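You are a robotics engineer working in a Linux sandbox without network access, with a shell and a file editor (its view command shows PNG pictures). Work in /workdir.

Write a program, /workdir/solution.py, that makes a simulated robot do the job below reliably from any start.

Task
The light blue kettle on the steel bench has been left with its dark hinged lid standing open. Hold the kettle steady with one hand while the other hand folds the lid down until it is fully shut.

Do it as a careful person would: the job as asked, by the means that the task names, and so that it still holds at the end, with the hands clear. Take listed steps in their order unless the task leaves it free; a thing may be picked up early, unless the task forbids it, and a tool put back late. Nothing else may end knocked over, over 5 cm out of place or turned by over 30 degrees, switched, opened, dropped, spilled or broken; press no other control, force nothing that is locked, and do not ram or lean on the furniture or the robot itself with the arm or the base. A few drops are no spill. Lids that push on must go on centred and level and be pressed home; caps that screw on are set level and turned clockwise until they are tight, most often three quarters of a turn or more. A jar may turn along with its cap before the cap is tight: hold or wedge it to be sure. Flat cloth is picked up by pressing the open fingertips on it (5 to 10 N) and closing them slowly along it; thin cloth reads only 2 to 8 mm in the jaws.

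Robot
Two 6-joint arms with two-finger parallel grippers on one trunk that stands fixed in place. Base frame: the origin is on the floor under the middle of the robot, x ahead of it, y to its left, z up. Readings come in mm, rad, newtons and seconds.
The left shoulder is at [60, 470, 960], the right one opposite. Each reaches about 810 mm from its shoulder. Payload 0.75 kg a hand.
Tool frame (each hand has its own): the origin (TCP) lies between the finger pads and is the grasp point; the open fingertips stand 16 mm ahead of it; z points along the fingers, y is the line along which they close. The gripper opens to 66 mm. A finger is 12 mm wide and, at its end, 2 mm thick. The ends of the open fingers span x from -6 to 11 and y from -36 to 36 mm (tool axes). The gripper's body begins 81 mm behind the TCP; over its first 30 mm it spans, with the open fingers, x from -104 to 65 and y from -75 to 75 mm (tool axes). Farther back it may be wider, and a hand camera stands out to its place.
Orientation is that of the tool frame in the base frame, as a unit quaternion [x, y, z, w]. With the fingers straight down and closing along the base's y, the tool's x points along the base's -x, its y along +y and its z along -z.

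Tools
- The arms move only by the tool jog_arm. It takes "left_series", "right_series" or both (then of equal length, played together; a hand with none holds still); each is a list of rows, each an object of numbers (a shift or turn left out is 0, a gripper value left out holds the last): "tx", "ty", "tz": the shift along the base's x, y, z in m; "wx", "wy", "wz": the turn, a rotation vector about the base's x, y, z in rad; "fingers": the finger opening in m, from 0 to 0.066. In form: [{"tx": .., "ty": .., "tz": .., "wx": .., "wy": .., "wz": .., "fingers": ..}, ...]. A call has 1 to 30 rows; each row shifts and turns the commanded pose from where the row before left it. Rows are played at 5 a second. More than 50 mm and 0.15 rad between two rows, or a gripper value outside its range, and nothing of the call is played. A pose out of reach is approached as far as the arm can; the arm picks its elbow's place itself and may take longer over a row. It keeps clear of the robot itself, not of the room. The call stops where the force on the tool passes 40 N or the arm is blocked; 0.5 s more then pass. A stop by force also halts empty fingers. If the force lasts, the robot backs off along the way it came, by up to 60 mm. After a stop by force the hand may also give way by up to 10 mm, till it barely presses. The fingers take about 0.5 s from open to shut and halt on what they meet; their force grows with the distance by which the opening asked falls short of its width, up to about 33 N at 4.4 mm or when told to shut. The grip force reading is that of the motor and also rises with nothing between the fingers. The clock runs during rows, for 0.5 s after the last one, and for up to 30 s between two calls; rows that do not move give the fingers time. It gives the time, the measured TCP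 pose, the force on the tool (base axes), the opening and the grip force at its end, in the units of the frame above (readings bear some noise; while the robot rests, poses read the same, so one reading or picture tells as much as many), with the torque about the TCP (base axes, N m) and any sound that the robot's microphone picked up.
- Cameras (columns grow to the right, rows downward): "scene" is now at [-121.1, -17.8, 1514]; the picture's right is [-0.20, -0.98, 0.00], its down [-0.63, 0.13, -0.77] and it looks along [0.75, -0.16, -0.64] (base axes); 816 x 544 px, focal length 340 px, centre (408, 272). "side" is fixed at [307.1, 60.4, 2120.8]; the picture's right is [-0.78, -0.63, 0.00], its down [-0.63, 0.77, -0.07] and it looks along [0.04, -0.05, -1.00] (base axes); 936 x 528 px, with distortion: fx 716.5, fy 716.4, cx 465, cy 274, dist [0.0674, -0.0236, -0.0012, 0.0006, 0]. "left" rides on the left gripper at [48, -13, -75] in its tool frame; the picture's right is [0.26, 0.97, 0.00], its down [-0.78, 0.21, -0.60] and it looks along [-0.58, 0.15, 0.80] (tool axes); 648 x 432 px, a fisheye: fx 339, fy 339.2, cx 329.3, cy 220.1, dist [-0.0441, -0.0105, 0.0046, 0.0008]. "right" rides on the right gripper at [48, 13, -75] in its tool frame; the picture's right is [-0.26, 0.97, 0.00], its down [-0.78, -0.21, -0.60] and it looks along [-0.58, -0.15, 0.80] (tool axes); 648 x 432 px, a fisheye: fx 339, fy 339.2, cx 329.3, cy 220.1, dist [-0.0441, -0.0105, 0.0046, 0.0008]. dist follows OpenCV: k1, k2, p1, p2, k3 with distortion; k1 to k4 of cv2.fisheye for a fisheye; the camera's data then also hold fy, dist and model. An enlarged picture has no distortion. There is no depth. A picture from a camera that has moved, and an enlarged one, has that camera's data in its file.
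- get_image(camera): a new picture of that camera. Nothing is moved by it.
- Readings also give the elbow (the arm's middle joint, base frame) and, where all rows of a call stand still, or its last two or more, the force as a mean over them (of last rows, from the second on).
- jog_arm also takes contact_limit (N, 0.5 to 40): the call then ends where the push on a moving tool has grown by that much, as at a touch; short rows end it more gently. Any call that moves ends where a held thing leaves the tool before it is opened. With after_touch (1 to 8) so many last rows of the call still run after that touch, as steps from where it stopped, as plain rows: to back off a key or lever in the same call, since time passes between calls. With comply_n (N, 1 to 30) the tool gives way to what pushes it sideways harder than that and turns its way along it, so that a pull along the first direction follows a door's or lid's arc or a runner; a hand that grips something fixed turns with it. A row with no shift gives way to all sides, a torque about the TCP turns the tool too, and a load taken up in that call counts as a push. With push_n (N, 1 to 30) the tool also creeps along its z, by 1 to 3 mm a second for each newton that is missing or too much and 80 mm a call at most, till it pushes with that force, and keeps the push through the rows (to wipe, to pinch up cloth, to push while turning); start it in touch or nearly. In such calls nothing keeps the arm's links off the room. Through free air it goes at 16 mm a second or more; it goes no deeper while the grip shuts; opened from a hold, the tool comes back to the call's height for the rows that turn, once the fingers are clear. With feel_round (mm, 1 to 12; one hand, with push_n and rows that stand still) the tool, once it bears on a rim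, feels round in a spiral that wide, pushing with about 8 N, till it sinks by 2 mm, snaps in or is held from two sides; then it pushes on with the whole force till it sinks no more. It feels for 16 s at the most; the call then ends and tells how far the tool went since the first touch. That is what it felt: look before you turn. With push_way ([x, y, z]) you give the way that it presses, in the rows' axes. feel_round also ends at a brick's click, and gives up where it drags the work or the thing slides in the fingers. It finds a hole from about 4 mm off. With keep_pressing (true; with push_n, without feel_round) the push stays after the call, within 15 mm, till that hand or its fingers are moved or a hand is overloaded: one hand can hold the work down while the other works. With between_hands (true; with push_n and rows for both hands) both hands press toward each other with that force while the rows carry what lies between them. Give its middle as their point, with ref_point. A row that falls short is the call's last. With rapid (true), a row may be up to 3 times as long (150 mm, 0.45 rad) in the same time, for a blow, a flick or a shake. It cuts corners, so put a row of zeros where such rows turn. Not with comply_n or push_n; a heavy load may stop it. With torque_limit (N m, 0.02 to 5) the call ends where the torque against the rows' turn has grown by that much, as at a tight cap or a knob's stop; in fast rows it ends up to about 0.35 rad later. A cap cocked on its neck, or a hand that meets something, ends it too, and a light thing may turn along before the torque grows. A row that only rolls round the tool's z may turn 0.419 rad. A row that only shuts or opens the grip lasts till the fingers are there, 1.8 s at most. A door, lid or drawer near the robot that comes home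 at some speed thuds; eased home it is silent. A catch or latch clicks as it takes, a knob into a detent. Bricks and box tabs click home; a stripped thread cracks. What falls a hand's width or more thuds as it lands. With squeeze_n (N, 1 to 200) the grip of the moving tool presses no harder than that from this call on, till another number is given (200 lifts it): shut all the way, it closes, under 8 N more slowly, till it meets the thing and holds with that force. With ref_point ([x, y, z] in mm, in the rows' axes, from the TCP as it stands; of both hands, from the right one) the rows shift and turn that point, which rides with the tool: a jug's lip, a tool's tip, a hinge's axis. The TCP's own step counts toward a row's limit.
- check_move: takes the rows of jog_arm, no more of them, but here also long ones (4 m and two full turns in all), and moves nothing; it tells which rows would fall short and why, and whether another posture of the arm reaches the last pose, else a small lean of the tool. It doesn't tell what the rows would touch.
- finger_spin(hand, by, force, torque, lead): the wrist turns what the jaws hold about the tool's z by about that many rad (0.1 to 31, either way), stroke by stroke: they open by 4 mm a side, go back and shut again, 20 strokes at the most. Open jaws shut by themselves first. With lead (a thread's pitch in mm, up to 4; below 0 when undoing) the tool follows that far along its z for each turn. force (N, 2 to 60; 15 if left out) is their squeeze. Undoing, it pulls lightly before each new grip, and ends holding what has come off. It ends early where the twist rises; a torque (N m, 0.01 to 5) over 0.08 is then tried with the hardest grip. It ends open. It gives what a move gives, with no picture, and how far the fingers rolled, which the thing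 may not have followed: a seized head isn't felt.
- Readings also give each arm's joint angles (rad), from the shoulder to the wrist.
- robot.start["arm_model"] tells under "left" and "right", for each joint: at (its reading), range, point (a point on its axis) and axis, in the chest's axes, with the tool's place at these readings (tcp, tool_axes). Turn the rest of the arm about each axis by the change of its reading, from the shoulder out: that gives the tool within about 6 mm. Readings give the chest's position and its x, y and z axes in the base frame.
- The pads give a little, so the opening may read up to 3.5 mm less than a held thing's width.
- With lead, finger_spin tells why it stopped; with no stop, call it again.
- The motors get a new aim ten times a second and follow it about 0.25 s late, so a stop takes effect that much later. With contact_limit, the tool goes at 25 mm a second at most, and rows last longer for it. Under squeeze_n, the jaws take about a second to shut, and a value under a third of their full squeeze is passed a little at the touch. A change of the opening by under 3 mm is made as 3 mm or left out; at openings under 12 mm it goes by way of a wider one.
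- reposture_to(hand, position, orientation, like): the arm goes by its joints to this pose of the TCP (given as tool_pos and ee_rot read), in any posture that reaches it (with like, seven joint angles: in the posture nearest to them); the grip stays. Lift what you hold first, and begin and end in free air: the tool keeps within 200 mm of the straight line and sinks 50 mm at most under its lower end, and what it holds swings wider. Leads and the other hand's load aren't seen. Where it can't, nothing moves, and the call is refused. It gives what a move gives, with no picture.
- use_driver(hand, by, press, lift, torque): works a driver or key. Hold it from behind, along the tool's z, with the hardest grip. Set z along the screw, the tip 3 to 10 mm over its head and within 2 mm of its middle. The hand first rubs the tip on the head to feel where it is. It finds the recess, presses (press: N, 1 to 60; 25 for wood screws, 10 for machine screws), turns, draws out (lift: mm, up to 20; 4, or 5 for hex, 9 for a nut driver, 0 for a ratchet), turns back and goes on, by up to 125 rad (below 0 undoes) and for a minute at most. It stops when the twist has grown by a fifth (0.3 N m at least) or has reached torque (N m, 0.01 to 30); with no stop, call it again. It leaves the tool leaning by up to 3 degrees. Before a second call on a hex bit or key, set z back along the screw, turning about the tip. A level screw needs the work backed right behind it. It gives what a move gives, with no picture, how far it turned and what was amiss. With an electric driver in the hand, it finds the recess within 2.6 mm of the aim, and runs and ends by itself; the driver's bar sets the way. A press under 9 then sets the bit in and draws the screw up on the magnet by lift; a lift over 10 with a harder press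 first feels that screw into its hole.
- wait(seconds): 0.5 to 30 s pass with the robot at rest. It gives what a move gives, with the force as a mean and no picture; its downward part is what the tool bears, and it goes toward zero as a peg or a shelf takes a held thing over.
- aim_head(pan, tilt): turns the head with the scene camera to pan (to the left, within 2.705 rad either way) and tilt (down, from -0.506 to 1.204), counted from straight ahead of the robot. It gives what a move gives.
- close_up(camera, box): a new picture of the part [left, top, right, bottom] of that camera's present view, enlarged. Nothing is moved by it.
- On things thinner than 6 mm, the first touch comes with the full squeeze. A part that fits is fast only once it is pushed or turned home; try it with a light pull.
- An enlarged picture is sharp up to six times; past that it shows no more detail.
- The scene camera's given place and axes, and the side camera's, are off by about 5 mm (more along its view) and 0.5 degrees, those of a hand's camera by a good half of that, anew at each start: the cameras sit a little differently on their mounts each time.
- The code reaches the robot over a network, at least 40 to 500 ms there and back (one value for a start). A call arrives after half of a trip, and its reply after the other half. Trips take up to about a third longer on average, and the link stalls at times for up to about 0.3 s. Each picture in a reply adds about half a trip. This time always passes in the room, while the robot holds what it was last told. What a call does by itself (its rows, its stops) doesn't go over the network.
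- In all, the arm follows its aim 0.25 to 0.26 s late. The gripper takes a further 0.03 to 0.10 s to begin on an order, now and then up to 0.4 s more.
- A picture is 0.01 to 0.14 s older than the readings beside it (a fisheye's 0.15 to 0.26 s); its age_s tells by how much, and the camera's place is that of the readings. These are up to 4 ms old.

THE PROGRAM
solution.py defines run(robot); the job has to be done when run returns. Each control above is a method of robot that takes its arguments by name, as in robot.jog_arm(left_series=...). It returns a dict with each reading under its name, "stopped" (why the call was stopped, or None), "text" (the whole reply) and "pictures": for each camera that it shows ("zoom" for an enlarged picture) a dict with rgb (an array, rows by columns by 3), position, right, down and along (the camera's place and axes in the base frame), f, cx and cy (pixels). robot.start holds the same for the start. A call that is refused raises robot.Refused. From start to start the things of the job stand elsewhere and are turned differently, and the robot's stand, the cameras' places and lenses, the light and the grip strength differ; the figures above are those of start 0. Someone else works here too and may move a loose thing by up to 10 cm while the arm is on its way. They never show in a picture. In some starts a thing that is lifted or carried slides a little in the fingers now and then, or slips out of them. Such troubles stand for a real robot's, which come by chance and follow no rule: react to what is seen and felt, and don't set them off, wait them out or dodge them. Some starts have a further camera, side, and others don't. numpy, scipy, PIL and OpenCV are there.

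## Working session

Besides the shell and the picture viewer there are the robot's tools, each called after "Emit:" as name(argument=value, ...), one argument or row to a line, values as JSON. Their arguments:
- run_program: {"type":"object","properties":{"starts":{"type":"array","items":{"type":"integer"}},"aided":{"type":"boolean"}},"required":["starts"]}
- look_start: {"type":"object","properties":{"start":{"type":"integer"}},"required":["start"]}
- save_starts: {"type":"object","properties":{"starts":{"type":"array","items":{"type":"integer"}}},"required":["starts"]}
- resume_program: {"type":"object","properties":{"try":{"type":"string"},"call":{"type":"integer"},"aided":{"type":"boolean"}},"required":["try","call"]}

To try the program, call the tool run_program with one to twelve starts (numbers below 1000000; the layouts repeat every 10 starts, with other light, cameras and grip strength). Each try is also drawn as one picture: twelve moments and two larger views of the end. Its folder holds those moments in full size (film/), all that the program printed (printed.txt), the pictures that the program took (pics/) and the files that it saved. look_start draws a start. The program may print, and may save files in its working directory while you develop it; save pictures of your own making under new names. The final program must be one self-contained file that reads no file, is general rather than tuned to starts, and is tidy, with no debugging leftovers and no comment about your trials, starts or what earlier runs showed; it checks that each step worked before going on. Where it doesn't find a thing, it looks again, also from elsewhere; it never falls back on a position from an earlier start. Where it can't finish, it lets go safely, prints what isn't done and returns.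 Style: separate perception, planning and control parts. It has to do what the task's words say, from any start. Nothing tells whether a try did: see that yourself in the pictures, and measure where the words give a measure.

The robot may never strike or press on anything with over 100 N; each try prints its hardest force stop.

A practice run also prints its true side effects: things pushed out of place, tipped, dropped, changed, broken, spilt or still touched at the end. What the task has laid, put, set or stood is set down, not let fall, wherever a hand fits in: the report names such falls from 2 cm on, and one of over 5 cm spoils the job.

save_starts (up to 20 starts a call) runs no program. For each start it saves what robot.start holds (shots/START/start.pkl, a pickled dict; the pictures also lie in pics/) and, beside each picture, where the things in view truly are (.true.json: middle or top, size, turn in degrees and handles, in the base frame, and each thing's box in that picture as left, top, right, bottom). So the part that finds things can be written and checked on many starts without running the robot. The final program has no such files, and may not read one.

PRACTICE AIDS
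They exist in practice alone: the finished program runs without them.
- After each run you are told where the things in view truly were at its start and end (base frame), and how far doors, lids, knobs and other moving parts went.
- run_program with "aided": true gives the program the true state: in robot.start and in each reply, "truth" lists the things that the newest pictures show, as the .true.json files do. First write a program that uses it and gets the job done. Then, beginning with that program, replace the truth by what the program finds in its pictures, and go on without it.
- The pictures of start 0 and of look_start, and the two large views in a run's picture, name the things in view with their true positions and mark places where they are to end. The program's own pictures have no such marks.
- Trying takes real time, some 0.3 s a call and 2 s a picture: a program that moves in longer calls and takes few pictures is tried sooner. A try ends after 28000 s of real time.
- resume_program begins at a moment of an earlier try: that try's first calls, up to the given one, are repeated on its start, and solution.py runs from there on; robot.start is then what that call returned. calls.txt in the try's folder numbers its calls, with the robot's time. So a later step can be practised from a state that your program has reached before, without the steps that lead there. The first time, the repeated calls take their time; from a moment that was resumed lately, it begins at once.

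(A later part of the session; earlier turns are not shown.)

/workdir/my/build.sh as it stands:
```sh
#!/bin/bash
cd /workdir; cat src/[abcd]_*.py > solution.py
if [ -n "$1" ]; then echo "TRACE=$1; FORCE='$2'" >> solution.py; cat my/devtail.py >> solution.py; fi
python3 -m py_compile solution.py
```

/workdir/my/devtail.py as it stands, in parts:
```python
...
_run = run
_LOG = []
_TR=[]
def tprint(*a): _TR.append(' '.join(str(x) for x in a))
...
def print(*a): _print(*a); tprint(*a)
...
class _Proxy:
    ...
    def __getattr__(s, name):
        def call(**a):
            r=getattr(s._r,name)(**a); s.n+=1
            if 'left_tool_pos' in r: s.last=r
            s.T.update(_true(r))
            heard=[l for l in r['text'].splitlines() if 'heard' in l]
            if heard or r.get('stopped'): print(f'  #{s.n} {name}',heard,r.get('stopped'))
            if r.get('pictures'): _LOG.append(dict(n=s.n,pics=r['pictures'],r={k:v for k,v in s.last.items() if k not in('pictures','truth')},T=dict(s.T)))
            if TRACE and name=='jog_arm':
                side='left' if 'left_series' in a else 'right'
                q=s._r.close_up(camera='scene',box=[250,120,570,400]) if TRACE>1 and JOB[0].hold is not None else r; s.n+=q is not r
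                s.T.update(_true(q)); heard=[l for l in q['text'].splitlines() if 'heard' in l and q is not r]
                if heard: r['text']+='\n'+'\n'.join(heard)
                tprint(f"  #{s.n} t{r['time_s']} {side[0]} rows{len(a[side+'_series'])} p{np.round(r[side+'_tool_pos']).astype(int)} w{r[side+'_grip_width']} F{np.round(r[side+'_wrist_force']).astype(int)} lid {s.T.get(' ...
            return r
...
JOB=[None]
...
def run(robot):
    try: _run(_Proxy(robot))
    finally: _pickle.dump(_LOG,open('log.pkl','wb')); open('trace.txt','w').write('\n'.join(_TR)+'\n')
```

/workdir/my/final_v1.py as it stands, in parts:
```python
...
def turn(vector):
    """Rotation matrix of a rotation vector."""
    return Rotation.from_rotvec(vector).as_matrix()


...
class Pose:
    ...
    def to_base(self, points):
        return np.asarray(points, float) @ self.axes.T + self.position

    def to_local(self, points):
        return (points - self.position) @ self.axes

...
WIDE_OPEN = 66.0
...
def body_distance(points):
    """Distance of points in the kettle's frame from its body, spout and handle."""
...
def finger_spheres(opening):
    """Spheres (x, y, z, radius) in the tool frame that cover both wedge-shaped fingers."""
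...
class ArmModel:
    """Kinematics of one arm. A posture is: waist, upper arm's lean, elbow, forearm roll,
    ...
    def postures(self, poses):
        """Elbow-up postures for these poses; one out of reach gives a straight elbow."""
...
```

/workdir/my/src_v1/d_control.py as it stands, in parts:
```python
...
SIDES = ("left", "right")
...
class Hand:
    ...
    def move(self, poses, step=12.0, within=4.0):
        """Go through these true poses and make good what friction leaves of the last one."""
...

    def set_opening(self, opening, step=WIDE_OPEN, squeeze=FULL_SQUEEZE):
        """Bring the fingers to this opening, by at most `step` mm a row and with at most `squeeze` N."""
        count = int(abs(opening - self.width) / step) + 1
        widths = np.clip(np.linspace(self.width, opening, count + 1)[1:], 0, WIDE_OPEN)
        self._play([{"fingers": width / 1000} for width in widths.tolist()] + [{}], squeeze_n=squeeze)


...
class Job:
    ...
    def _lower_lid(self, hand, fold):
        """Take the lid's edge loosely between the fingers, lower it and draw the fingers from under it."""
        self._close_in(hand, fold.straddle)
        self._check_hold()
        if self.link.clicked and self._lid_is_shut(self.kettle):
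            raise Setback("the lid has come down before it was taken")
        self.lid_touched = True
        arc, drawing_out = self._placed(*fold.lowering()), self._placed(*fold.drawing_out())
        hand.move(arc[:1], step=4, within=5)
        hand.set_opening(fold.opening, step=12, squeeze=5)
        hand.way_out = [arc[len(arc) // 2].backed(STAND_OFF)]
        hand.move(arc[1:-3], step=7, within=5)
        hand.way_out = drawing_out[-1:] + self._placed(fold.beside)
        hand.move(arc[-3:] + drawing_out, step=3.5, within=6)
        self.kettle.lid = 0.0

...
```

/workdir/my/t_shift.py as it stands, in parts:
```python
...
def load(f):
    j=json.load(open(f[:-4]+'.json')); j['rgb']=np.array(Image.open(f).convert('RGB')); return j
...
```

Emit:
run_program(
  starts=[35],
  aided=true,
)

```text
start 35: the program ran to its end; ended at 141 s after 92 calls; force stops 0; side effects: none; picture: runs/016_start35/film.png
truly, at the start (base frame, mm): kettle middle [367.0, -22.0, 998.0], turned -137.0 degrees; kettle lid middle [352.0, -37.0, 1156.0], turned to 82.0 degrees (shut 0.0, open 82.0); soup jug middle [350.0, 469.0, 963.0], turned -150.0 degrees; baking potato middle [381.0, -456.0, 928.0], turned -70.0 degrees; small vegetable board middle [380.0, -450.0, 904.0], turned -90.0 degrees; induction hob back right knob middle [305.0, 675.0, 965.0], turned to 0.0 degrees (shut 0.0, open 170.0); blue soup bowl middle [380.0, 283.0, 931.0], turned -90.0 degrees; microwave power dial middle [590.0, -553.0, 1094.0], turned to 180.0 degrees (shut 0.0, open 180.0); microwave timer dial middle [590.0, -553.0, 997.0], turned to 0.0 degrees (shut 0.0, open 300.0); microwave door middle [618.0, -324.0, 1041.0], turned to 0.0 degrees (shut 0.0, open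 100.0); soup kettle heat dial middle [538.0, 240.0, 952.0], turned to 210.0 degrees (shut 210.0, open 0.0); induction hob front right knob middle [305.0, 815.0, 965.0], turned to 0.0 degrees (shut 0.0, open 170.0)
truly, at the end (base frame, mm): kettle middle [367.0, -19.0, 998.0], turned -137.0 degrees; kettle lid middle [388.0, 0.0, 1099.0], turned to -0.0 degrees (shut 0.0, open 82.0); soup jug middle [350.0, 469.0, 963.0], turned -150.0 degrees; baking potato middle [381.0, -456.0, 928.0], turned -70.0 degrees; small vegetable board middle [380.0, -450.0, 904.0], turned -90.0 degrees; induction hob back right knob middle [305.0, 675.0, 965.0], turned to 0.0 degrees (shut 0.0, open 170.0); microwave power dial middle [590.0, -553.0, 1094.0], turned to 180.0 degrees (shut 0.0, open 180.0); blue soup bowl middle [380.0, 283.0, 931.0], turned -90.0 degrees; microwave timer dial middle [590.0, -553.0, 997.0], turned to 0.0 degrees (shut 0.0, open 300.0); microwave door middle [618.0, -324.0, 1041.0], turned to 0.0 degrees (shut 0.0, open 100.0); induction hob front right knob middle [305.0, 815.0, 965.0], turned to 0.0 degrees (shut 0.0, open 170.0); soup kettle heat dial middle [538.0, 240.0, 952.0], turned to 210.0 degrees (shut 210.0, open 0.0)
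truly, parts that move: kettle lid turns from 0 (shut) to 82 (open) degrees: 82 at the start, -0 to 82 on the way, -0 at the end; induction hob back right knob turns from 0 (shut) to 170 (open) degrees: 0 at the start, 0 to 0 on the way, 0 at the end; microwave power dial turns from 0 (shut) to 180 (open) degrees: 180 at the start, 180 to 180 on the way, 180 at the end; microwave timer dial turns from 0 (shut) to 300 (open) degrees: 0 at the start, 0 to 0 on the way, 0 at the end; microwave door turns from 0 (shut) to 100 (open) degrees: 0 at the start, 0 to 0 on the way, 0 at the end; soup kettle heat dial turns from 210 (shut) to 0 (open) degrees: 210 at the start, 210 to 210 on the way, 210 at the end; induction hob front right knob turns from 0 (shut) to 170 (open) degrees: 0 at the start, 0 to 0 on the way, 0 at the end; kettle switch turns from 0 (shut) to 14 (open) degrees: 0 at the start, 0 to 0 on the way, 0 at the end
  #56 jog_arm ['heard: click'] None
Done: the lid is shut and the hands are clear.
```

```bash
cd /workdir; cp my/final_v1.py solution.py; cat runs/016_start35/trace.txt | cut -c1-200
```

```text
  scene #3 a=0.86 [391.  -0. 902.] -137 apart 0.0
  kettle [391.  -0. 902.] -137 lid 82 | r along[-0.89  0.16 -0.42] at[121.   0. 129.] o58 | fold [90.  0.] [110.   5.] up True w26 s0 | mw [[602.0, -606.0, 900.0]] soup [[708.0, 242.0, 900.0]]
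  #4 t13.6 r rows18 p[ 300 -311 1121] w65.9 F[6 9 7] lid 82.0 k[367.0, -22.0, 998.0],-137.0
  scene #5 a=0.86 [390.  -0. 902.] -137 apart 0.3
  #6 t16.0 r rows5 p[ 261 -248 1126] w65.9 F[ 2 10  6] lid 82.0 k[367.0, -22.0, 998.0],-137.0
  scene #7 a=0.86 [390.  -0. 902.] -137 apart 0.4
  #8 t18.3 r rows4 p[ 215 -204 1131] w65.9 F[0 9 4] lid 82.0 k[367.0, -22.0, 998.0],-137.0
  scene #9 a=0.86 [390.  -0. 902.] -137 apart 0.5
  #10 t20.3 r rows3 p[ 209 -168 1117] w65.9 F[-2 -2  4] lid 82.0 k[367.0, -22.0, 998.0],-137.0
  scene #11 a=0.86 [390.  -0. 902.] -137 apart 0.5
  #12 t22.4 r rows3 p[ 230 -130 1068] w65.9 F[-2 -7  0] lid 82.0 k[367.0, -22.0, 998.0],-137.0
  scene #13 a=0.86 [390.  -0. 902.] -137 apart 0.4
  #14 t24.4 r rows2 p[ 231 -130 1068] w57.9 F[-1 -6  0] lid 82.0 k[367.0, -22.0, 998.0],-137.0
  handfit #15 [-7.2 -4.8 -9.9] [ 1.2  3.1 -0.5] a=0.89
  #16 t27.3 r rows4 p[ 259 -113 1039] w57.9 F[ -4 -10  -1] lid 82.0 k[367.0, -22.0, 998.0],-137.0
  handfit #17 [-6.5 -5.2 -9.6] [ 1.5  3.1 -0.7] a=0.88
  #18 t30.4 r rows5 p[ 296  -88 1021] w57.9 F[ -5 -10   0] lid 82.0 k[367.0, -22.0, 998.0],-137.0
  handfit #19 [-6.7 -5.4 -9.9] [ 1.5  3.  -0.9] a=0.81
  #21 t34.6 r rows11 p[ 296  -87 1022] w21.8 F[ -2 -12   0] lid 81.8 k[367.0, -21.0, 998.0],-137.0
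  #23 t42.0 l rows30 p[ 326  363 1174] w65.9 F[ 6 -7  9] lid 81.8 k[367.0, -20.0, 998.0],-137.0
  #25 t47.3 l rows20 p[ 243  230 1224] w65.9 F[  0 -10   8] lid 81.8 k[367.0, -20.0, 998.0],-137.0
  scene #26 a=0.84 [391.   1. 902.] -138 apart 2.6
  #28 t50.8 l rows8 p[ 192  188 1235] w65.9 F[-3 10 -7] lid 81.8 k[367.0, -20.0, 998.0],-137.0
  scene #29 a=0.84 [391.   1. 902.] -138 apart 2.8
  #31 t53.5 l rows4 p[ 214  136 1224] w65.9 F[-4 11 -5] lid 81.8 k[367.0, -20.0, 998.0],-137.0
  scene #32 a=0.85 [391.   1. 902.] -138 apart 2.8
  #34 t56.1 l rows3 p[ 230   99 1206] w65.9 F[-4 11 -5] lid 81.8 k[367.0, -20.0, 998.0],-137.0
  scene #35 a=0.85 [391.   1. 902.] -138 apart 2.8
  #37 t58.6 l rows3 p[ 250   71 1174] w65.9 F[-6 12 -4] lid 81.8 k[367.0, -20.0, 998.0],-137.0
  scene #38 a=0.84 [391.   2. 902.] -138 apart 2.9
  handfit #39 [-7.3 -7.5 -2.6] [-0.6  0.8 -2.4] a=0.73
  #41 t62.6 l rows5 p[ 278   27 1168] w65.9 F[-6 13 -3] lid 81.8 k[367.0, -20.0, 998.0],-137.0
  #43 t64.1 l rows1 p[ 278   26 1171] w65.9 F[-6 11 -6] lid 81.8 k[367.0, -20.0, 998.0],-137.0
  handfit #44 [-8.6 -7.1 -4.9] [-0.6  0.8 -2.7] a=0.78
  #46 t67.3 l rows4 p[ 307   -8 1171] w65.9 F[-6 13 -3] lid 81.8 k[367.0, -20.0, 998.0],-137.0
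  handfit #47 [-9.6 -7.2 -5.1] [-0.6  0.8 -2.3] a=0.80
  #49 t70.2 l rows2 p[ 310   -6 1168] w65.9 F[-5 10 -3] lid 81.8 k[367.0, -20.0, 998.0],-137.0
  #51 t74.3 l rows5 p[ 312   -6 1169] w25.9 F[-4 10 -4] lid 81.8 k[367.0, -20.0, 998.0],-137.0
  #53 t78.1 l rows12 p[ 345   28 1146] w25.9 F[ 1 -1  6] lid 30.9 k[367.0, -20.0, 998.0],-137.0
  #55 t79.6 l rows1 p[ 347   28 1139] w25.9 F[ 0 -3  5] lid 26.4 k[367.0, -20.0, 998.0],-137.0
  #56 jog_arm ['heard: click'] None
  #57 t85.2 l rows22 p[ 315   50 1099] w25.9 F[  6 -15  -1] lid -0.0 k[367.0, -19.0, 998.0],-137.0
  #59 t87.4 l rows4 p[ 311   54 1109] w25.9 F[  6 -15   0] lid -0.0 k[367.0, -19.0, 998.0],-137.0
  #61 t89.7 l rows5 p[ 311   59 1166] w25.9 F[ -5  12 -10] lid -0.0 k[367.0, -19.0, 998.0],-137.0
  #63 t91.2 l rows1 p[ 313   56 1161] w25.9 F[-5 13 -6] lid -0.0 k[367.0, -19.0, 998.0],-137.0
  lid_angle #64 0
  #66 t94.2 l rows2 p[ 313   56 1161] w0.0 F[-2  8 -3] lid -0.0 k[367.0, -19.0, 998.0],-137.0
  #68 t96.5 l rows5 p[ 355   32 1130] w0.0 F[-7 13 -6] lid -0.0 k[367.0, -19.0, 998.0],-137.0
  #70 t99.1 l rows6 p[ 358   29 1120] w0.0 F[  1 -12  14] lid -0.0 k[367.0, -19.0, 998.0],-137.0
  #72 t101.6 l rows6 p[ 318   50 1134] w0.0 F[  6 -16   5] lid -0.0 k[367.0, -19.0, 998.0],-137.0
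  #74 t103.3 l rows2 p[ 313   53 1146] w0.0 F[ 3 -5 -6] lid -0.0 k[367.0, -19.0, 998.0],-137.0
  #76 t104.8 l rows1 p[ 312   54 1152] w0.0 F[-1 -2 -7] lid -0.0 k[367.0, -19.0, 998.0],-137.0
  #78 t107.2 l rows5 p[ 281   69 1186] w0.0 F[ 3 -7 -2] lid -0.0 k[367.0, -19.0, 998.0],-137.0
  #80 t114.6 l rows30 p[ 310  433 1166] w0.0 F[-10   1 -13] lid -0.0 k[367.0, -19.0, 998.0],-137.0
  #82 t116.9 l rows5 p[ 300  476 1175] w0.0 F[-10  -1 -13] lid -0.0 k[367.0, -19.0, 998.0],-137.0
  #84 t119.5 r rows5 p[ 297  -85 1021] w58.6 F[ 0 -1  1] lid -0.0 k[367.0, -19.0, 998.0],-137.0
  #85 t122.8 r rows9 p[ 225 -134 1058] w58.6 F[ 2 12  0] lid -0.0 k[367.0, -19.0, 998.0],-137.0
  scene #86 a=0.87 [390.   3. 902.] -137 apart 3.8
  #87 t130.4 r rows30 p[ 259 -410 1132] w58.6 F[-5 -3 -9] lid -0.0 k[367.0, -19.0, 998.0],-137.0
  #88 t133.0 r rows9 p[ 298 -472 1164] w58.6 F[ -8   0 -10] lid -0.0 k[367.0, -19.0, 998.0],-137.0
  scene #91 a=0.86 [390.   3. 902.] -137 apart 3.6
  lid_angle #92 0
Done: the lid is shut and the hands are clear.
```

```bash
cd /workdir; cat > solution.py <<'EOF'
import numpy as np
def run(robot):
    s=robot.start
    print({k:s[k] for k in s if k.startswith(('left_','right_','time'))and 'joint' not in k and 'elbow' not in k})
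    r=robot.close_up(camera='scene',box=[300,200,520,400])
    print([(t['name'],t.get('centre'),t.get('yaw'),t.get('now')) for t in r['truth'] if t['name'].startswith('kettle')])
    robot.get_image(camera='left'); robot.get_image(camera='right')
EOF
for s in 20 21 22 23 24 25 26 27 28 29; do echo "== $s"; grep -B1 -A3 'click' runs/013_start$s/trace.txt | grep rows | cut -c1-70; done
```

```text
== 20
  #41 t74.8 r rows2 p[ 384   18 1140] w26.0 F[ 4 21  1] lid None kNone
  #42 t80.5 r rows24 p[ 341   -3 1125] w26.0 F[ 6 17 -1] lid None kNon
  #43 t81.8 r rows2 p[ 338   -3 1122] w26.0 F[ 3 16 -2] lid None kNone
  #44 t83.7 r rows5 p[ 337   -7 1174] w26.0 F[ -5 -18  -9] lid None kN
== 21
  #42 t62.2 l rows12 p[ 366  -22 1143] w24.1 F[  5 -17   0] lid None k
  #43 t67.5 l rows24 p[ 336   14 1120] w23.9 F[  7 -14  -1] lid None k
  #44 t69.1 l rows5 p[ 332   16 1170] w23.9 F[-5 13 -6] lid None kNone
  #45 t69.8 l rows1 p[ 334   13 1162] w23.9 F[-6 14 -8] lid None kNone
== 22
  #47 t94.7 l rows1 p[ 487   27 1134] w27.1 F[-12   7  -2] lid None kN
  #48 t99.7 l rows21 p[ 481   64 1097] w27.0 F[ 13 -11  -2] lid None k
  #49 t101.2 l rows4 p[ 478   68 1108] w27.0 F[ 14 -10  -1] lid None k
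  #50 t103.0 l rows5 p[ 474   71 1168] w27.0 F[-12   8  -7] lid None k
== 23
  #39 t68.7 l rows2 p[ 386   42 1140] w24.2 F[  7 -16   0] lid None kN
  #40 t73.8 l rows22 p[ 353   78 1125] w24.2 F[  8 -14  -1] lid None k
  #41 t75.5 l rows5 p[ 351   80 1171] w24.2 F[-5 10 -7] lid None kNone
  #42 t76.4 l rows1 p[ 353   79 1169] w24.2 F[-8 11 -7] lid None kNone
== 24
  #44 t69.2 l rows13 p[ 381  -38 1146] w24.2 F[  6 -16  -1] lid None k
  #45 t74.5 l rows23 p[ 353   -1 1122] w24.2 F[  8 -16  -1] lid None k
  #46 t76.2 l rows5 p[ 348    2 1177] w24.2 F[-6 13 -7] lid None kNone
  #47 t77.2 l rows2 p[ 351   -2 1166] w24.2 F[-7 14 -8] lid None kNone
== 25
  #39 t60.8 l rows2 p[ 348   27 1141] w25.8 F[  6 -16   0] lid None kN
  #40 t65.8 l rows22 p[ 318   67 1125] w25.8 F[  8 -14   0] lid None k
  #41 t67.4 l rows5 p[ 315   71 1173] w25.8 F[-5 13 -8] lid None kNone
  #42 t68.2 l rows1 p[ 318   67 1166] w25.8 F[-5 13 -7] lid None kNone
== 26
  #42 t55.3 r rows2 p[ 518  -58 1146] w24.1 F[-16 -10  -3] lid None kN
  #43 t60.3 r rows22 p[ 512  -99 1110] w24.1 F[18 10 -2] lid None kNon
  #44 t61.7 r rows4 p[ 510 -105 1118] w24.1 F[18 10  0] lid None kNone
  #45 t63.3 r rows5 p[ 504 -108 1183] w24.1 F[-17  -8 -11] lid None kN
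== 27
  #41 t69.1 r rows13 p[ 499 -121 1163] w51.6 F[21  7  3] lid None kNon
  #42 t74.3 r rows23 p[ 487 -173 1150] w51.6 F[17  6  2] lid None kNon
  #43 t75.5 r rows3 p[ 477 -179 1181] w51.6 F[-14  -4  -7] lid None kN
  #44 t76.3 r rows1 p[ 480 -177 1175] w51.6 F[-5 -3  2] lid None kNone
== 28
  #45 t58.8 r rows1 p[ 486 -122 1147] w26.1 F[-12  -4  -2] lid None kN
  #46 t64.2 r rows24 p[ 485 -164 1116] w25.9 F[15  8 -1] lid None kNon
  #47 t65.4 r rows3 p[ 482 -167 1122] w25.9 F[13  7 -1] lid None kNone
  #48 t67.0 r rows5 p[ 476 -170 1174] w25.9 F[-14  -5  -8] lid None kN
== 29
  #43 t59.3 r rows1 p[ 409  -46 1136] w24.1 F[-10  -5   0] lid None kN
  #44 t64.6 r rows23 p[ 423  -90 1099] w24.1 F[15  9 -2] lid None kNon
  #45 t66.0 r rows4 p[ 419  -93 1109] w24.1 F[15 10 -1] lid None kNone
  #46 t67.7 r rows5 p[ 415  -96 1166] w24.1 F[-12  -7  -8] lid None kN
```

Emit:
resume_program(
  try="015_start35",
  call=41,
  aided=true,
)

```text
start 35: the program ran to its end; ended at 77 s after 3 calls; force stops 0; side effects: kettle lid is still touched; kettle is still touched; picture: runs/017_start35/film.png
truly, at the start (base frame, mm): kettle middle [367.0, -22.0, 998.0], turned -137.0 degrees; kettle lid middle [352.0, -37.0, 1156.0], turned to 82.0 degrees (shut 0.0, open 82.0); soup jug middle [350.0, 469.0, 963.0], turned -150.0 degrees; baking potato middle [381.0, -456.0, 928.0], turned -70.0 degrees; small vegetable board middle [380.0, -450.0, 904.0], turned -90.0 degrees; induction hob back right knob middle [305.0, 675.0, 965.0], turned to 0.0 degrees (shut 0.0, open 170.0); blue soup bowl middle [380.0, 283.0, 931.0], turned -90.0 degrees; microwave power dial middle [590.0, -553.0, 1094.0], turned to 180.0 degrees (shut 0.0, open 180.0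); microwave timer dial middle [590.0, -553.0, 997.0], turned to 0.0 degrees (shut 0.0, open 300.0); microwave door middle [618.0, -324.0, 1041.0], turned to 0.0 degrees (shut 0.0, open 100.0); soup kettle heat dial middle [538.0, 240.0, 952.0], turned to 210.0 degrees (shut 210.0, open 0.0); induction hob front right knob middle [305.0, 815.0, 965.0], turned to 0.0 degrees (shut 0.0, open 170.0)
truly, at the end (base frame, mm): kettle middle [367.0, -21.0, 998.0], turned -137.0 degrees; kettle lid middle [383.0, -6.0, 1125.0], turned to 27.4 degrees (shut 0.0, open 82.0); kettle switch middle [284.0, 34.0, 922.0], turned to 0.0 degrees (shut 0.0, open 14.0); blue soup bowl middle [380.0, 283.0, 931.0], turned -90.0 degrees; soup kettle heat dial middle [538.0, 240.0, 952.0], turned to 210.0 degrees (shut 210.0, open 0.0); baking potato middle [381.0, -456.0, 928.0], turned -70.0 degrees; small vegetable board middle [380.0, -450.0, 904.0], turned -90.0 degrees; microwave door middle [618.0, -324.0, 1041.0], turned to 0.0 degrees (shut 0.0, open 100.0); soup kettle lid middle [713.0, 240.0, 1225.0], turned -90.0 degrees; soup kettle middle [713.0, 240.0, 1050.0], turned -90.0 degrees
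truly, parts that move: kettle lid turns from 0 (shut) to 82 (open) degrees: 82 at the start, 27.4 to 82 on the way, 27.4 at the end; induction hob back right knob turns from 0 (shut) to 170 (open) degrees: 0 at the start, 0 to 0 on the way, 0 at the end; microwave power dial turns from 0 (shut) to 180 (open) degrees: 180 at the start, 180 to 180 on the way, 180 at the end; microwave timer dial turns from 0 (shut) to 300 (open) degrees: 0 at the start, 0 to 0 on the way, 0 at the end; microwave door turns from 0 (shut) to 100 (open) degrees: 0 at the start, 0 to 0 on the way, 0 at the end; soup kettle heat dial turns from 210 (shut) to 0 (open) degrees: 210 at the start, 210 to 210 on the way, 210 at the end; induction hob front right knob turns from 0 (shut) to 170 (open) degrees: 0 at the start, 0 to 0 on the way, 0 at the end; kettle switch turns from 0 (shut) to 14 (open) degrees: 0 at the start, 0 to 0 on the way, 0 at the end
{'time_s': 75.4, 'left_tool_pos': [345.4, 26.9, 1140.8], 'left_ee_rot': [0.719, 0.152, 0.45, 0.508], 'left_wrist_force': [-0.9, -1.5, 5.0], 'left_torque': [-0.06, -0.23, 0.32], 'left_grip_width': 25.9, 'left_grasp_force': 0.9, 'right_tool_pos': [297.6, -86.0, 1021.6], 'right_ee_rot': [-0.224, 0.821, 0.169, 0.498], 'right_wrist_force': [-0.8, -3.7, 1.8], 'right_torque': [0.0, 0.07, -0.01], 'right_grip_width': 20.5, 'right_grasp_force': 32.6}
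[('kettle', [367.0, -21.0, 998.0], -137.0, None), ('kettle lid', [383.0, -6.0, 1126.0], None, 27.8), ('kettle switch', [284.0, 34.0, 922.0], None, 0.0)]
```

Emit:
resume_program(
  try="015_start35",
  call=42,
  aided=true,
)

```text
start 35: the program ran to its end; ended at 82 s after 3 calls; force stops 0; side effects: kettle is still touched; picture: runs/018_start35/film.png
truly, at the start (base frame, mm): kettle middle [367.0, -22.0, 998.0], turned -137.0 degrees; kettle lid middle [352.0, -37.0, 1156.0], turned to 82.0 degrees (shut 0.0, open 82.0); soup jug middle [350.0, 469.0, 963.0], turned -150.0 degrees; baking potato middle [381.0, -456.0, 928.0], turned -70.0 degrees; small vegetable board middle [380.0, -450.0, 904.0], turned -90.0 degrees; induction hob back right knob middle [305.0, 675.0, 965.0], turned to 0.0 degrees (shut 0.0, open 170.0); blue soup bowl middle [380.0, 283.0, 931.0], turned -90.0 degrees; microwave power dial middle [590.0, -553.0, 1094.0], turned to 180.0 degrees (shut 0.0, open 180.0); microwave timer dial middle [590.0, -553.0, 997.0], turned to 0.0 degrees (shut 0.0, open 300.0); microwave door middle [618.0, -324.0, 1041.0], turned to 0.0 degrees (shut 0.0, open 100.0); soup kettle heat dial middle [538.0, 240.0, 952.0], turned to 210.0 degrees (shut 210.0, open 0.0); induction hob front right knob middle [305.0, 815.0, 965.0], turned to 0.0 degrees (shut 0.0, open 170.0)
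truly, at the end (base frame, mm): kettle middle [362.0, -16.0, 998.0], turned -134.0 degrees; kettle lid middle [382.0, 3.0, 1099.0], turned to -0.0 degrees (shut 0.0, open 82.0); kettle switch middle [276.0, 33.0, 922.0], turned to 0.0 degrees (shut 0.0, open 14.0); blue soup bowl middle [380.0, 283.0, 931.0], turned -90.0 degrees; soup kettle heat dial middle [538.0, 240.0, 952.0], turned to 210.0 degrees (shut 210.0, open 0.0); baking potato middle [381.0, -456.0, 928.0], turned -70.0 degrees; small vegetable board middle [380.0, -450.0, 904.0], turned -90.0 degrees; microwave door middle [618.0, -324.0, 1041.0], turned to 0.0 degrees (shut 0.0, open 100.0); soup kettle middle [713.0, 240.0, 1050.0], turned -90.0 degrees; soup jug middle [350.0, 469.0, 963.0], turned -150.0 degrees; soup kettle lid middle [713.0, 240.0, 1225.0], turned -90.0 degrees
truly, parts that move: kettle lid turns from 0 (shut) to 82 (open) degrees: 82 at the start, -0 to 82 on the way, -0 at the end; induction hob back right knob turns from 0 (shut) to 170 (open) degrees: 0 at the start, 0 to 0 on the way, 0 at the end; microwave power dial turns from 0 (shut) to 180 (open) degrees: 180 at the start, 180 to 180 on the way, 180 at the end; microwave timer dial turns from 0 (shut) to 300 (open) degrees: 0 at the start, 0 to 0 on the way, 0 at the end; microwave door turns from 0 (shut) to 100 (open) degrees: 0 at the start, 0 to 0 on the way, 0 at the end; soup kettle heat dial turns from 210 (shut) to 0 (open) degrees: 210 at the start, 210 to 210 on the way, 210 at the end; induction hob front right knob turns from 0 (shut) to 170 (open) degrees: 0 at the start, 0 to 0 on the way, 0 at the end; kettle switch turns from 0 (shut) to 14 (open) degrees: 0 at the start, 0 to 0 on the way, 0 at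 the end
{'time_s': 80.8, 'left_tool_pos': [312.8, 52.0, 1104.1], 'left_ee_rot': [0.669, 0.329, 0.359, 0.561], 'left_wrist_force': [4.9, -10.5, 1.1], 'left_torque': [0.1, 0.1, -0.43], 'left_grip_width': 25.9, 'left_grasp_force': 0.2, 'right_tool_pos': [297.8, -85.4, 1022.0], 'right_ee_rot': [-0.224, 0.82, 0.169, 0.498], 'right_wrist_force': [1.1, -2.4, 0.7], 'right_torque': [0.04, 0.01, 0.18], 'right_grip_width': 19.8, 'right_grasp_force': 30.9}
[('kettle', [362.0, -16.0, 998.0], -134.0, None), ('kettle lid', [382.0, 3.0, 1099.0], None, -0.0), ('kettle switch', [276.0, 33.0, 922.0], None, 0.0)]
```

```bash
cd /workdir; cp solution.py my/probe.py; cp my/final_v1.py solution.py; ls runs | tail -3
```

```text
016_start35
017_start35
018_start35
```

```bash
cd /workdir; python3 - <<'EOF'
p='my/devtail.py'; s=open(p).read()
s=s.replace("_LOG = []\n","_LOG = []; _JOG=[]\n")
s=s.replace("            if TRACE and name=='jog_arm':\n","            if TRACE and name=='jog_arm':\n                _JOG.append(dict(n=s.n,a=a,r={k:v for k,v in r.items() if k not in('pictures','truth','text')},err={k:h.error.copy() for k,h in JOB[0].hands.items()},k=(JOB[0].kettle.position,JOB[0].kettle.axes),T=dict(s.T)))\n")
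s=s.replace("finally: _pickle.dump(_LOG,open('log.pkl','wb'));","finally: _pickle.dump(({k:v for k,v in robot.start.items() if k!='pictures'},_JOG),open('jog.pkl','wb'));")
open(p,'w').write(s)
EOF
my/build.sh 1; df -h /workdir | tail -1
```

```text
/dev/vda        252G  4.3G   77G   6% /
```

Emit:
run_program(
  starts=[35,22,29,26],
  aided=true,
)

```text
start 35: the program ran to its end; ended at 129 s after 65 calls; force stops 0; side effects: none; picture: runs/019_start35/film.png
truly, at the start (base frame, mm): kettle middle [367.0, -22.0, 998.0], turned -137.0 degrees; kettle lid middle [352.0, -37.0, 1156.0], turned to 82.0 degrees (shut 0.0, open 82.0); soup jug middle [350.0, 469.0, 963.0], turned -150.0 degrees; baking potato middle [381.0, -456.0, 928.0], turned -70.0 degrees; small vegetable board middle [380.0, -450.0, 904.0], turned -90.0 degrees; induction hob back right knob middle [305.0, 675.0, 965.0], turned to 0.0 degrees (shut 0.0, open 170.0); blue soup bowl middle [380.0, 283.0, 931.0], turned -90.0 degrees; microwave power dial middle [590.0, -553.0, 1094.0], turned to 180.0 degrees (shut 0.0, open 180.0); microwave timer dial middle [590.0, -553.0, 997.0], turned to 0.0 degrees (shut 0.0, open 300.0); microwave door middle [618.0, -324.0, 1041.0], turned to 0.0 degrees (shut 0.0, open 100.0); soup kettle heat dial middle [538.0, 240.0, 952.0], turned to 210.0 degrees (shut 210.0, open 0.0); induction hob front right knob middle [305.0, 815.0, 965.0], turned to 0.0 degrees (shut 0.0, open 170.0)
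truly, at the end (base frame, mm): kettle middle [363.0, -17.0, 998.0], turned -134.0 degrees; kettle lid middle [383.0, 3.0, 1099.0], turned to -0.0 degrees (shut 0.0, open 82.0); soup jug middle [350.0, 469.0, 963.0], turned -150.0 degrees; baking potato middle [381.0, -456.0, 928.0], turned -70.0 degrees; small vegetable board middle [380.0, -450.0, 904.0], turned -90.0 degrees; induction hob back right knob middle [305.0, 675.0, 965.0], turned to 0.0 degrees (shut 0.0, open 170.0); microwave power dial middle [590.0, -553.0, 1094.0], turned to 180.0 degrees (shut 0.0, open 180.0); blue soup bowl middle [380.0, 283.0, 931.0], turned -90.0 degrees; microwave timer dial middle [590.0, -553.0, 997.0], turned to 0.0 degrees (shut 0.0, open 300.0); microwave door middle [618.0, -324.0, 1041.0], turned to 0.0 degrees (shut 0.0, open 100.0); induction hob front right knob middle [305.0, 815.0, 965.0], turned to 0.0 degrees (shut 0.0, open 170.0); soup kettle heat dial middle [538.0, 240.0, 952.0], turned to 210.0 degrees (shut 210.0, open 0.0)
truly, parts that move: kettle lid turns from 0 (shut) to 82 (open) degrees: 82 at the start, -0 to 82 on the way, -0 at the end; induction hob back right knob turns from 0 (shut) to 170 (open) degrees: 0 at the start, 0 to 0 on the way, 0 at the end; microwave power dial turns from 0 (shut) to 180 (open) degrees: 180 at the start, 180 to 180 on the way, 180 at the end; microwave timer dial turns from 0 (shut) to 300 (open) degrees: 0 at the start, 0 to 0 on the way, 0 at the end; microwave door turns from 0 (shut) to 100 (open) degrees: 0 at the start, 0 to 0 on the way, 0 at the end; soup kettle heat dial turns from 210 (shut) to 0 (open) degrees: 210 at the start, 210 to 210 on the way, 210 at the end; induction hob front right knob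 turns from 0 (shut) to 170 (open) degrees: 0 at the start, 0 to 0 on the way, 0 at the end; kettle switch turns from 0 (shut) to 14 (open) degrees: 0 at the start, 0 to 0 on the way, 0 at the end
  #41 jog_arm ['heard: click'] None
Done: the lid is shut and the hands are clear.

start 22: the program ran to its end; ended at 130 s after 64 calls; force stops 0; side effects: none; picture: runs/019_start22/film.png
truly, at the start (base frame, mm): kettle middle [466.0, -15.0, 998.0], turned -180.0 degrees; kettle lid middle [444.0, -16.0, 1156.0], turned to 82.0 degrees (shut 0.0, open 82.0); soup jug middle [350.0, 569.0, 963.0], turned -150.0 degrees; baking potato middle [381.0, -356.0, 928.0], turned -70.0 degrees; blue soup bowl middle [318.0, 300.0, 931.0], turned -90.0 degrees; small vegetable board middle [380.0, -350.0, 904.0], turned -90.0 degrees; microwave power dial middle [590.0, -453.0, 1094.0], turned to 180.0 degrees (shut 0.0, open 180.0); microwave timer dial middle [590.0, -453.0, 997.0], turned to 0.0 degrees (shut 0.0, open 300.0); soup kettle heat dial middle [538.0, 340.0, 952.0], turned to 210.0 degrees (shut 210.0, open 0.0); induction hob back right knob middle [305.0, 775.0, 965.0], turned to 0.0 degrees (shut 0.0, open 170.0); microwave door middle [618.0, -224.0, 1041.0], turned to 0.0 degrees (shut 0.0, open 100.0); soup kettle lid middle [713.0, 340.0, 1225.0], turned -90.0 degrees
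truly, at the end (base frame, mm): kettle middle [466.0, -14.0, 998.0], turned 180.0 degrees; kettle lid middle [494.0, -15.0, 1099.0], turned to -0.0 degrees (shut 0.0, open 82.0); soup jug middle [350.0, 569.0, 963.0], turned -150.0 degrees; baking potato middle [381.0, -356.0, 928.0], turned -70.0 degrees; microwave power dial middle [590.0, -453.0, 1094.0], turned to 180.0 degrees (shut 0.0, open 180.0); blue soup bowl middle [318.0, 300.0, 931.0], turned -90.0 degrees; small vegetable board middle [380.0, -350.0, 904.0], turned -90.0 degrees; microwave timer dial middle [590.0, -453.0, 997.0], turned to 0.0 degrees (shut 0.0, open 300.0); soup kettle heat dial middle [538.0, 340.0, 952.0], turned to 210.0 degrees (shut 210.0, open 0.0); induction hob back right knob middle [305.0, 775.0, 965.0], turned to 0.0 degrees (shut 0.0, open 170.0); microwave door middle [618.0, -224.0, 1041.0], turned to 0.0 degrees (shut 0.0, open 100.0); soup kettle lid middle [713.0, 340.0, 1225.0], turned -90.0 degrees
truly, parts that move: kettle lid turns from 0 (shut) to 82 (open) degrees: 82 at the start, -0 to 82 on the way, -0 at the end; microwave power dial turns from 0 (shut) to 180 (open) degrees: 180 at the start, 180 to 180 on the way, 180 at the end; microwave timer dial turns from 0 (shut) to 300 (open) degrees: 0 at the start, 0 to 0 on the way, 0 at the end; soup kettle heat dial turns from 210 (shut) to 0 (open) degrees: 210 at the start, 210 to 210 on the way, 210 at the end; induction hob back right knob turns from 0 (shut) to 170 (open) degrees: 0 at the start, 0 to 0 on the way, 0 at the end; microwave door turns from 0 (shut) to 100 (open) degrees: 0 at the start, 0 to 0 on the way, 0 at the end; kettle switch turns from 0 (shut) to 14 (open) degrees: 0 at the start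, 0 to 0 on the way, 0 at the end; microwave turntable turns from 0 (shut) to 90 (open) degrees: 0 at the start, 0 to 0 on the way, 0 at the end
  #42 jog_arm ['heard: click'] None
Done: the lid is shut and the hands are clear.

start 29: the program ran to its end; ended at 106 s after 67 calls; force stops 0; side effects: none; picture: runs/019_start29/film.png
truly, at the start (base frame, mm): kettle middle [375.0, 2.0, 998.0], turned 169.0 degrees; kettle lid middle [354.0, 6.0, 1156.0], turned to 82.0 degrees (shut 0.0, open 82.0); soup jug middle [350.0, 619.0, 963.0], turned -150.0 degrees; blue soup bowl middle [380.0, 317.0, 931.0], turned -90.0 degrees; baking potato middle [381.0, -306.0, 928.0], turned -70.0 degrees; microwave power dial middle [590.0, -403.0, 1094.0], turned to 180.0 degrees (shut 0.0, open 180.0); small vegetable board middle [380.0, -300.0, 904.0], turned -90.0 degrees; soup kettle heat dial middle [538.0, 390.0, 952.0], turned to 210.0 degrees (shut 210.0, open 0.0); microwave timer dial middle [590.0, -403.0, 997.0], turned to 0.0 degrees (shut 0.0, open 300.0); induction hob back right knob middle [305.0, 825.0, 965.0], turned to 0.0 degrees (shut 0.0, open 170.0); soup kettle lid middle [713.0, 390.0, 1225.0], turned -90.0 degrees; kettle switch middle [371.0, 102.0, 922.0], turned to 0.0 degrees (shut 0.0, open 14.0); soup kettle middle [713.0, 390.0, 1050.0], turned -90.0 degrees; microwave door middle [618.0, -174.0, 1041.0], turned to 0.0 degrees (shut 0.0, open 100.0)
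truly, at the end (base frame, mm): kettle middle [375.0, 2.0, 998.0], turned 168.0 degrees; kettle lid middle [402.0, -4.0, 1099.0], turned to -0.0 degrees (shut 0.0, open 82.0); soup jug middle [350.0, 619.0, 963.0], turned -150.0 degrees; blue soup bowl middle [380.0, 317.0, 931.0], turned -90.0 degrees; baking potato middle [381.0, -306.0, 928.0], turned -70.0 degrees; microwave power dial middle [590.0, -403.0, 1094.0], turned to 180.0 degrees (shut 0.0, open 180.0); soup kettle heat dial middle [538.0, 390.0, 952.0], turned to 210.0 degrees (shut 210.0, open 0.0); small vegetable board middle [380.0, -300.0, 904.0], turned -90.0 degrees; microwave timer dial middle [590.0, -403.0, 997.0], turned to 0.0 degrees (shut 0.0, open 300.0); induction hob back right knob middle [305.0, 825.0, 965.0], turned to 0.0 degrees (shut 0.0, open 170.0); soup kettle lid middle [713.0, 390.0, 1225.0], turned -90.0 degrees; soup kettle middle [713.0, 390.0, 1050.0], turned -90.0 degrees
truly, parts that move: kettle lid turns from 0 (shut) to 82 (open) degrees: 82 at the start, -0 to 82 on the way, -0 at the end; microwave power dial turns from 0 (shut) to 180 (open) degrees: 180 at the start, 180 to 180 on the way, 180 at the end; soup kettle heat dial turns from 210 (shut) to 0 (open) degrees: 210 at the start, 210 to 210 on the way, 210 at the end; microwave timer dial turns from 0 (shut) to 300 (open) degrees: 0 at the start, 0 to 0 on the way, 0 at the end; induction hob back right knob turns from 0 (shut) to 170 (open) degrees: 0 at the start, 0 to 0 on the way, 0 at the end; kettle switch turns from 0 (shut) to 14 (open) degrees: 0 at the start, 0 to 0 on the way, 0 at the end; microwave door turns from 0 (shut) to 100 (open) degrees: 0 at the start, 0 to 0 on the way, 0 at the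 end; microwave turntable turns from 0 (shut) to 90 (open) degrees: 0 at the start, 0 to 0 on the way, 0 at the end
  #46 jog_arm ['heard: click'] None
Done: the lid is shut and the hands are clear.

start 26: the program ran to its end; ended at 99 s after 63 calls; force stops 0; side effects: none; picture: runs/019_start26/film.png
truly, at the start (base frame, mm): kettle middle [506.0, 8.0, 998.0], turned 148.0 degrees; kettle lid middle [487.0, 19.0, 1156.0], turned to 82.0 degrees (shut 0.0, open 82.0); blue soup bowl middle [430.0, 337.0, 931.0], turned -90.0 degrees; soup jug middle [400.0, 719.0, 963.0], turned -150.0 degrees; soup kettle heat dial middle [588.0, 490.0, 952.0], turned to 210.0 degrees (shut 210.0, open 0.0); baking potato middle [431.0, -206.0, 928.0], turned -70.0 degrees; microwave power dial middle [640.0, -304.0, 1094.0], turned to 180.0 degrees (shut 0.0, open 180.0); small vegetable board middle [430.0, -200.0, 904.0], turned -90.0 degrees; microwave timer dial middle [640.0, -304.0, 997.0], turned to 0.0 degrees (shut 0.0, open 300.0)
truly, at the end (base frame, mm): kettle middle [507.0, 7.0, 998.0], turned 149.0 degrees; kettle lid middle [531.0, -8.0, 1099.0], turned to -0.0 degrees (shut 0.0, open 82.0); blue soup bowl middle [430.0, 337.0, 931.0], turned -90.0 degrees; soup jug middle [400.0, 719.0, 963.0], turned -150.0 degrees; soup kettle heat dial middle [588.0, 490.0, 952.0], turned to 210.0 degrees (shut 210.0, open 0.0); baking potato middle [431.0, -206.0, 928.0], turned -70.0 degrees; microwave power dial middle [640.0, -304.0, 1094.0], turned to 180.0 degrees (shut 0.0, open 180.0); small vegetable board middle [430.0, -200.0, 904.0], turned -90.0 degrees; microwave timer dial middle [640.0, -304.0, 997.0], turned to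 0.0 degrees (shut 0.0, open 300.0)
truly, parts that move: kettle lid turns from 0 (shut) to 82 (open) degrees: 82 at the start, -0 to 82 on the way, -0 at the end; soup kettle heat dial turns from 210 (shut) to 0 (open) degrees: 210 at the start, 210 to 210 on the way, 210 at the end; microwave power dial turns from 0 (shut) to 180 (open) degrees: 180 at the start, 180 to 180 on the way, 180 at the end; microwave timer dial turns from 0 (shut) to 300 (open) degrees: 0 at the start, 0 to 0 on the way, 0 at the end; kettle switch turns from 0 (shut) to 14 (open) degrees: 0 at the start, 0 to 0 on the way, 0 at the end; microwave door turns from 0 (shut) to 100 (open) degrees: 0 at the start, 0 to 0 on the way, 0 at the end; microwave turntable turns from 0 (shut) to 90 (open) degrees: 0 at the start, 0 to 0 on the way, 0 at the end
  #43 jog_arm ['heard: click'] None
Done: the lid is shut and the hands are clear.
```

```bash
cd /workdir; cp my/final_v1.py solution.py; export OMP_NUM_THREADS=1; cat > my/t_lag.py <<'EOF'
import sys,pickle
sys.path.insert(0,'/workdir/my')
import numpy as np
import final_v1 as S
np.set_printoptions(linewidth=200,suppress=True)
def rd(r,side): return S.Pose(np.array(r[side+'_tool_pos'],float),S.Rotation.from_quat(r[side+'_ee_rot']).as_matrix())
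def series(d):
    st,J=pickle.load(open(d+'/jog.pkl','rb'))
    out={}
    for side in S.SIDES:
        arm=S.ArmModel(side,st); c=rd(st,side); L=[]
        for j in J:
            rows=j['a'].get(side+'_series')
            if not rows: continue
            cs=[]
            for w in rows:
                v=np.array([w.get(k,0) for k in S.ROW_KEYS]); c=S.Pose(c.position+1000*v[:3],S.turn(v[3:])@c.axes); cs.append(c)
            r=rd(j['r'],side)
            L.append((j['n'],arm.postures(cs),arm.postures([r])[0],c.position-r.position,j))
        out[side]=(arm,arm.postures([rd(st,side)])[0],L)
    return out
if __name__=='__main__':
  for side,(arm,q,L) in series(sys.argv[1]).items():
    print(side)
    for n,qc,qr,d,j in L:
        print(n,len(qc),'dq',(1000*(qr-q)).round().astype(int),'lag',(1000*(qc[-1]-qr)).round().astype(int),'c-r',d.round().astype(int)); q=qr
EOF
python3 my/t_lag.py runs/019_start35
```

```text
left
21 30 dq [-876 -246  375  773 -567  844] lag [ -6 -15  13  26  -8 -12] c-r [0 3 3]
22 20 dq [-589 -166  243  518 -378  569] lag [ -1 -23  26  37 -17 -24] c-r [-1  4  2]
24 8 dq [-137  -11   92  273 -175   48] lag [ 12   4   9  55 -12 -51] c-r [ 1 -1  3]
26 4 dq [  96  206  -63  195  -52 -238] lag [ 10   8   6  62  -4 -63] c-r [ 1 -2  2]
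28 3 dq [  73  137  -41  138  -63 -171] lag [ 10   9   8  67   6 -69] c-r [ 2 -1  1]
30 3 dq [  70  135  -27  139  -43 -176] lag [ 13   9   0  65   3 -65] c-r [ 3 -2  2]
33 5 dq [  84  147 -134  153 -104 -160] lag [  6   7  -7  56  11 -51] c-r [ 2 -2  6]
35 4 dq [  53  136 -155   55  -52  -30] lag [  7   4  -6  59  13 -59] c-r [ 2 -1  6]
37 2 dq [  1   2 -12 -89   8 -23] lag [ -2   1  -3  45  24 -49] c-r [0 0 7]
38 5 dq [-1  1 -3  1  2 -4] lag [ -1   0   0  44  22 -44] c-r [0 0 6]
39 12 dq [  19   14   24 -231  137 -611] lag [ -4   8   8  28  32 -39] c-r [ 1  1 -2]
40 1 dq [  2   4  15  19   4 -35] lag [ -1   7   9  38  24 -38] c-r [ 1  1 -2]
41 22 dq [-113  -19  145  -56  211 -451] lag [ -3 -18  -1   0  21  -4] c-r [ 0  5 11]
42 3 dq [  0 -16  -1 -18  -2  11] lag [ -2 -22  -3  13  21 -16] c-r [ 0  4 15]
43 2 dq [ 1 -8  1  4 -1  0] lag [ -2 -23  -5  18  20 -22] c-r [ 0  4 17]
44 5 dq [   49   -36  -438 -1028    81   913] lag [ -2   7 -23   6  17 -13] c-r [ 2 -1  6]
45 1 dq [  4  22 -28 -45  21  39] lag [  2   6  -9  14   0 -17] c-r [ 3 -1  3]
46 1 dq [  4   2   1   0 -13  -7] lag [  1   4   6  24  -6 -18] c-r [ 3  0 -1]
48 2 dq [ 1  0  3  4 -4 -2] lag [  0   5   3  19  -2 -16] c-r [ 2  0 -1]
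49 5 dq [  86  117  -28   -7 -113   18] lag [ -1   5 -12  24   2 -18] c-r [ 3 -1  5]
50 1 dq [  3   5 -13   2  -4   4] lag [ -5  -1  -7  28   5 -26] c-r [1 0 6]
51 5 dq [ -4   0  38  58 -31 -65] lag [ -5   0  17  22  -2 -36] c-r [-1  1 -5]
52 6 dq [-86 -90  30 -52 131  30] lag [ -6 -32   6  24   9 -21] c-r [-2  7 15]
53 2 dq [ -1 -29   2  12   0   3] lag [ -7 -27  -1  27   9 -27] c-r [-1  6 16]
54 5 dq [-83 -82   0   6 113  -2] lag [-10 -25 -10  24  19 -21] c-r [-2  7 16]
55 30 dq [1054 -247  -18 -635  817 -474] lag [  2  11 -14   0  13  -7] c-r [1 0 1]
56 5 dq [ 290   30  -68 -154  127  -28] lag [  1   6 -10   0   8 -11] c-r [1 0 1]
right
4 18 dq [1053 -152  432 -725 -523  916] lag [  2 -17   2  -1  -5   3] c-r [-1 -1  4]
6 5 dq [ 303  -64  126 -202 -152  262] lag [ -4 -16  -1   0  -8  -4] c-r [ 0 -2  5]
8 4 dq [ 221  -41   93 -154 -122  189] lag [  2 -13  -1  -3  -7   3] c-r [-1  0  4]
10 3 dq [   9   83   30 -122 -128  165] lag [-3  9 -4  0 -3  0] c-r [ 1  2 -1]
12 3 dq [ -85  197    1 -111 -123  155] lag [-11   2 -11   5 -15  -5] c-r [2 3 2]
14 2 dq [-4  2  0 -4 -7  5] lag [ -7   0 -11  10  -7  -9] c-r [1 2 3]
16 4 dq [-121   98  -18  -57 -148   95] lag [ -8   4 -14   6 -10  -3] c-r [2 3 3]
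18 5 dq [-108  142  -69 -136 -102  110] lag [ -5   3 -16   8  -8  -4] c-r [2 3 4]
20 11 dq [-1  4 -3 -5  2 10] lag [ -4  -1 -12  13 -10 -14] c-r [1 3 3]
57 5 dq [-3  3 -4 -2 -5  0] lag [ -2  -4  -9  15  -5 -14] c-r [0 1 3]
58 9 dq [ 239 -253  109  237  242 -176] lag [ -2 -18  -2   9  -2  -6] c-r [ 0 -2  6]
60 30 dq [ -969  -141  -488  1021  1035 -1215] lag [-16  18 -15  13  -3  -5] c-r [5 2 0]
61 9 dq [-554  114 -223  263   40 -520] lag [  6  11 -10   6   6  10] c-r [2 3 0]
```

```bash
cd /workdir; python3 - <<'EOF'
p='src/d_control.py'; s=open(p).read()
old='''        hand.move(arc[-3:] + drawing_out, step=3.5, within=6)
'''
new='''        hand.creep(arc[-3:] + drawing_out)
'''
assert old in s
s=s.replace(old,new)
old='''    def set_opening(self, opening, step=WIDE_OPEN'''
new='''    def creep(self, poses):
        """Settle at each of these true poses, so that a joint that sticks cannot lead the hand far astray."""
        for pose in poses:
            self.move([pose], step=3.5, within=3.5)

    def set_opening(self, opening, step=WIDE_OPEN'''
s=s.replace(old,new)
open(p,'w').write(s)
EOF
my/build.sh 1
cat > my/t_gap.py <<'EOF'
import sys,pickle
sys.path.insert(0,'/workdir/my')
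import numpy as np
import final_v1 as S
from t_lag import rd
for d in sys.argv[1:]:
    st,J=pickle.load(open(d+'/jog.pkl','rb'))
    out=[]
    for j in J:
        side='left' if 'left_series' in j['a'] else 'right'
        r=rd(j['r'],side); e=j['err'][side]; w=j['r'][side+'_grip_width']
        other=j['r'][S.SIDES[side=='left']+'_grip_width']
        if not(other<32 and 15<w<55): continue
        K=S.Pose(*j['k']); p=S.Pose(r.position-e[:3],S.turn(-e[3:])@r.axes); f=S.finger_spheres(w)
        g=(S.body_distance(K.to_local(p.to_base(f[:,:3])))-f[:,3]).min()
        out.append(f"{g:.0f}")
    print(d[-11:],len(out),'calls; finger-rim gap:',' '.join(out))
EOF
python3 my/t_gap.py runs/019_start*
```

```text
019_start22 7 calls; finger-rim gap: 60 24 11 17 21 65 52
019_start26 8 calls; finger-rim gap: 68 37 31 21 18 27 74 59
019_start29 8 calls; finger-rim gap: 69 42 21 21 27 65 62 58
019_start35 9 calls; finger-rim gap: 58 26 21 17 20 23 62 57 55
```

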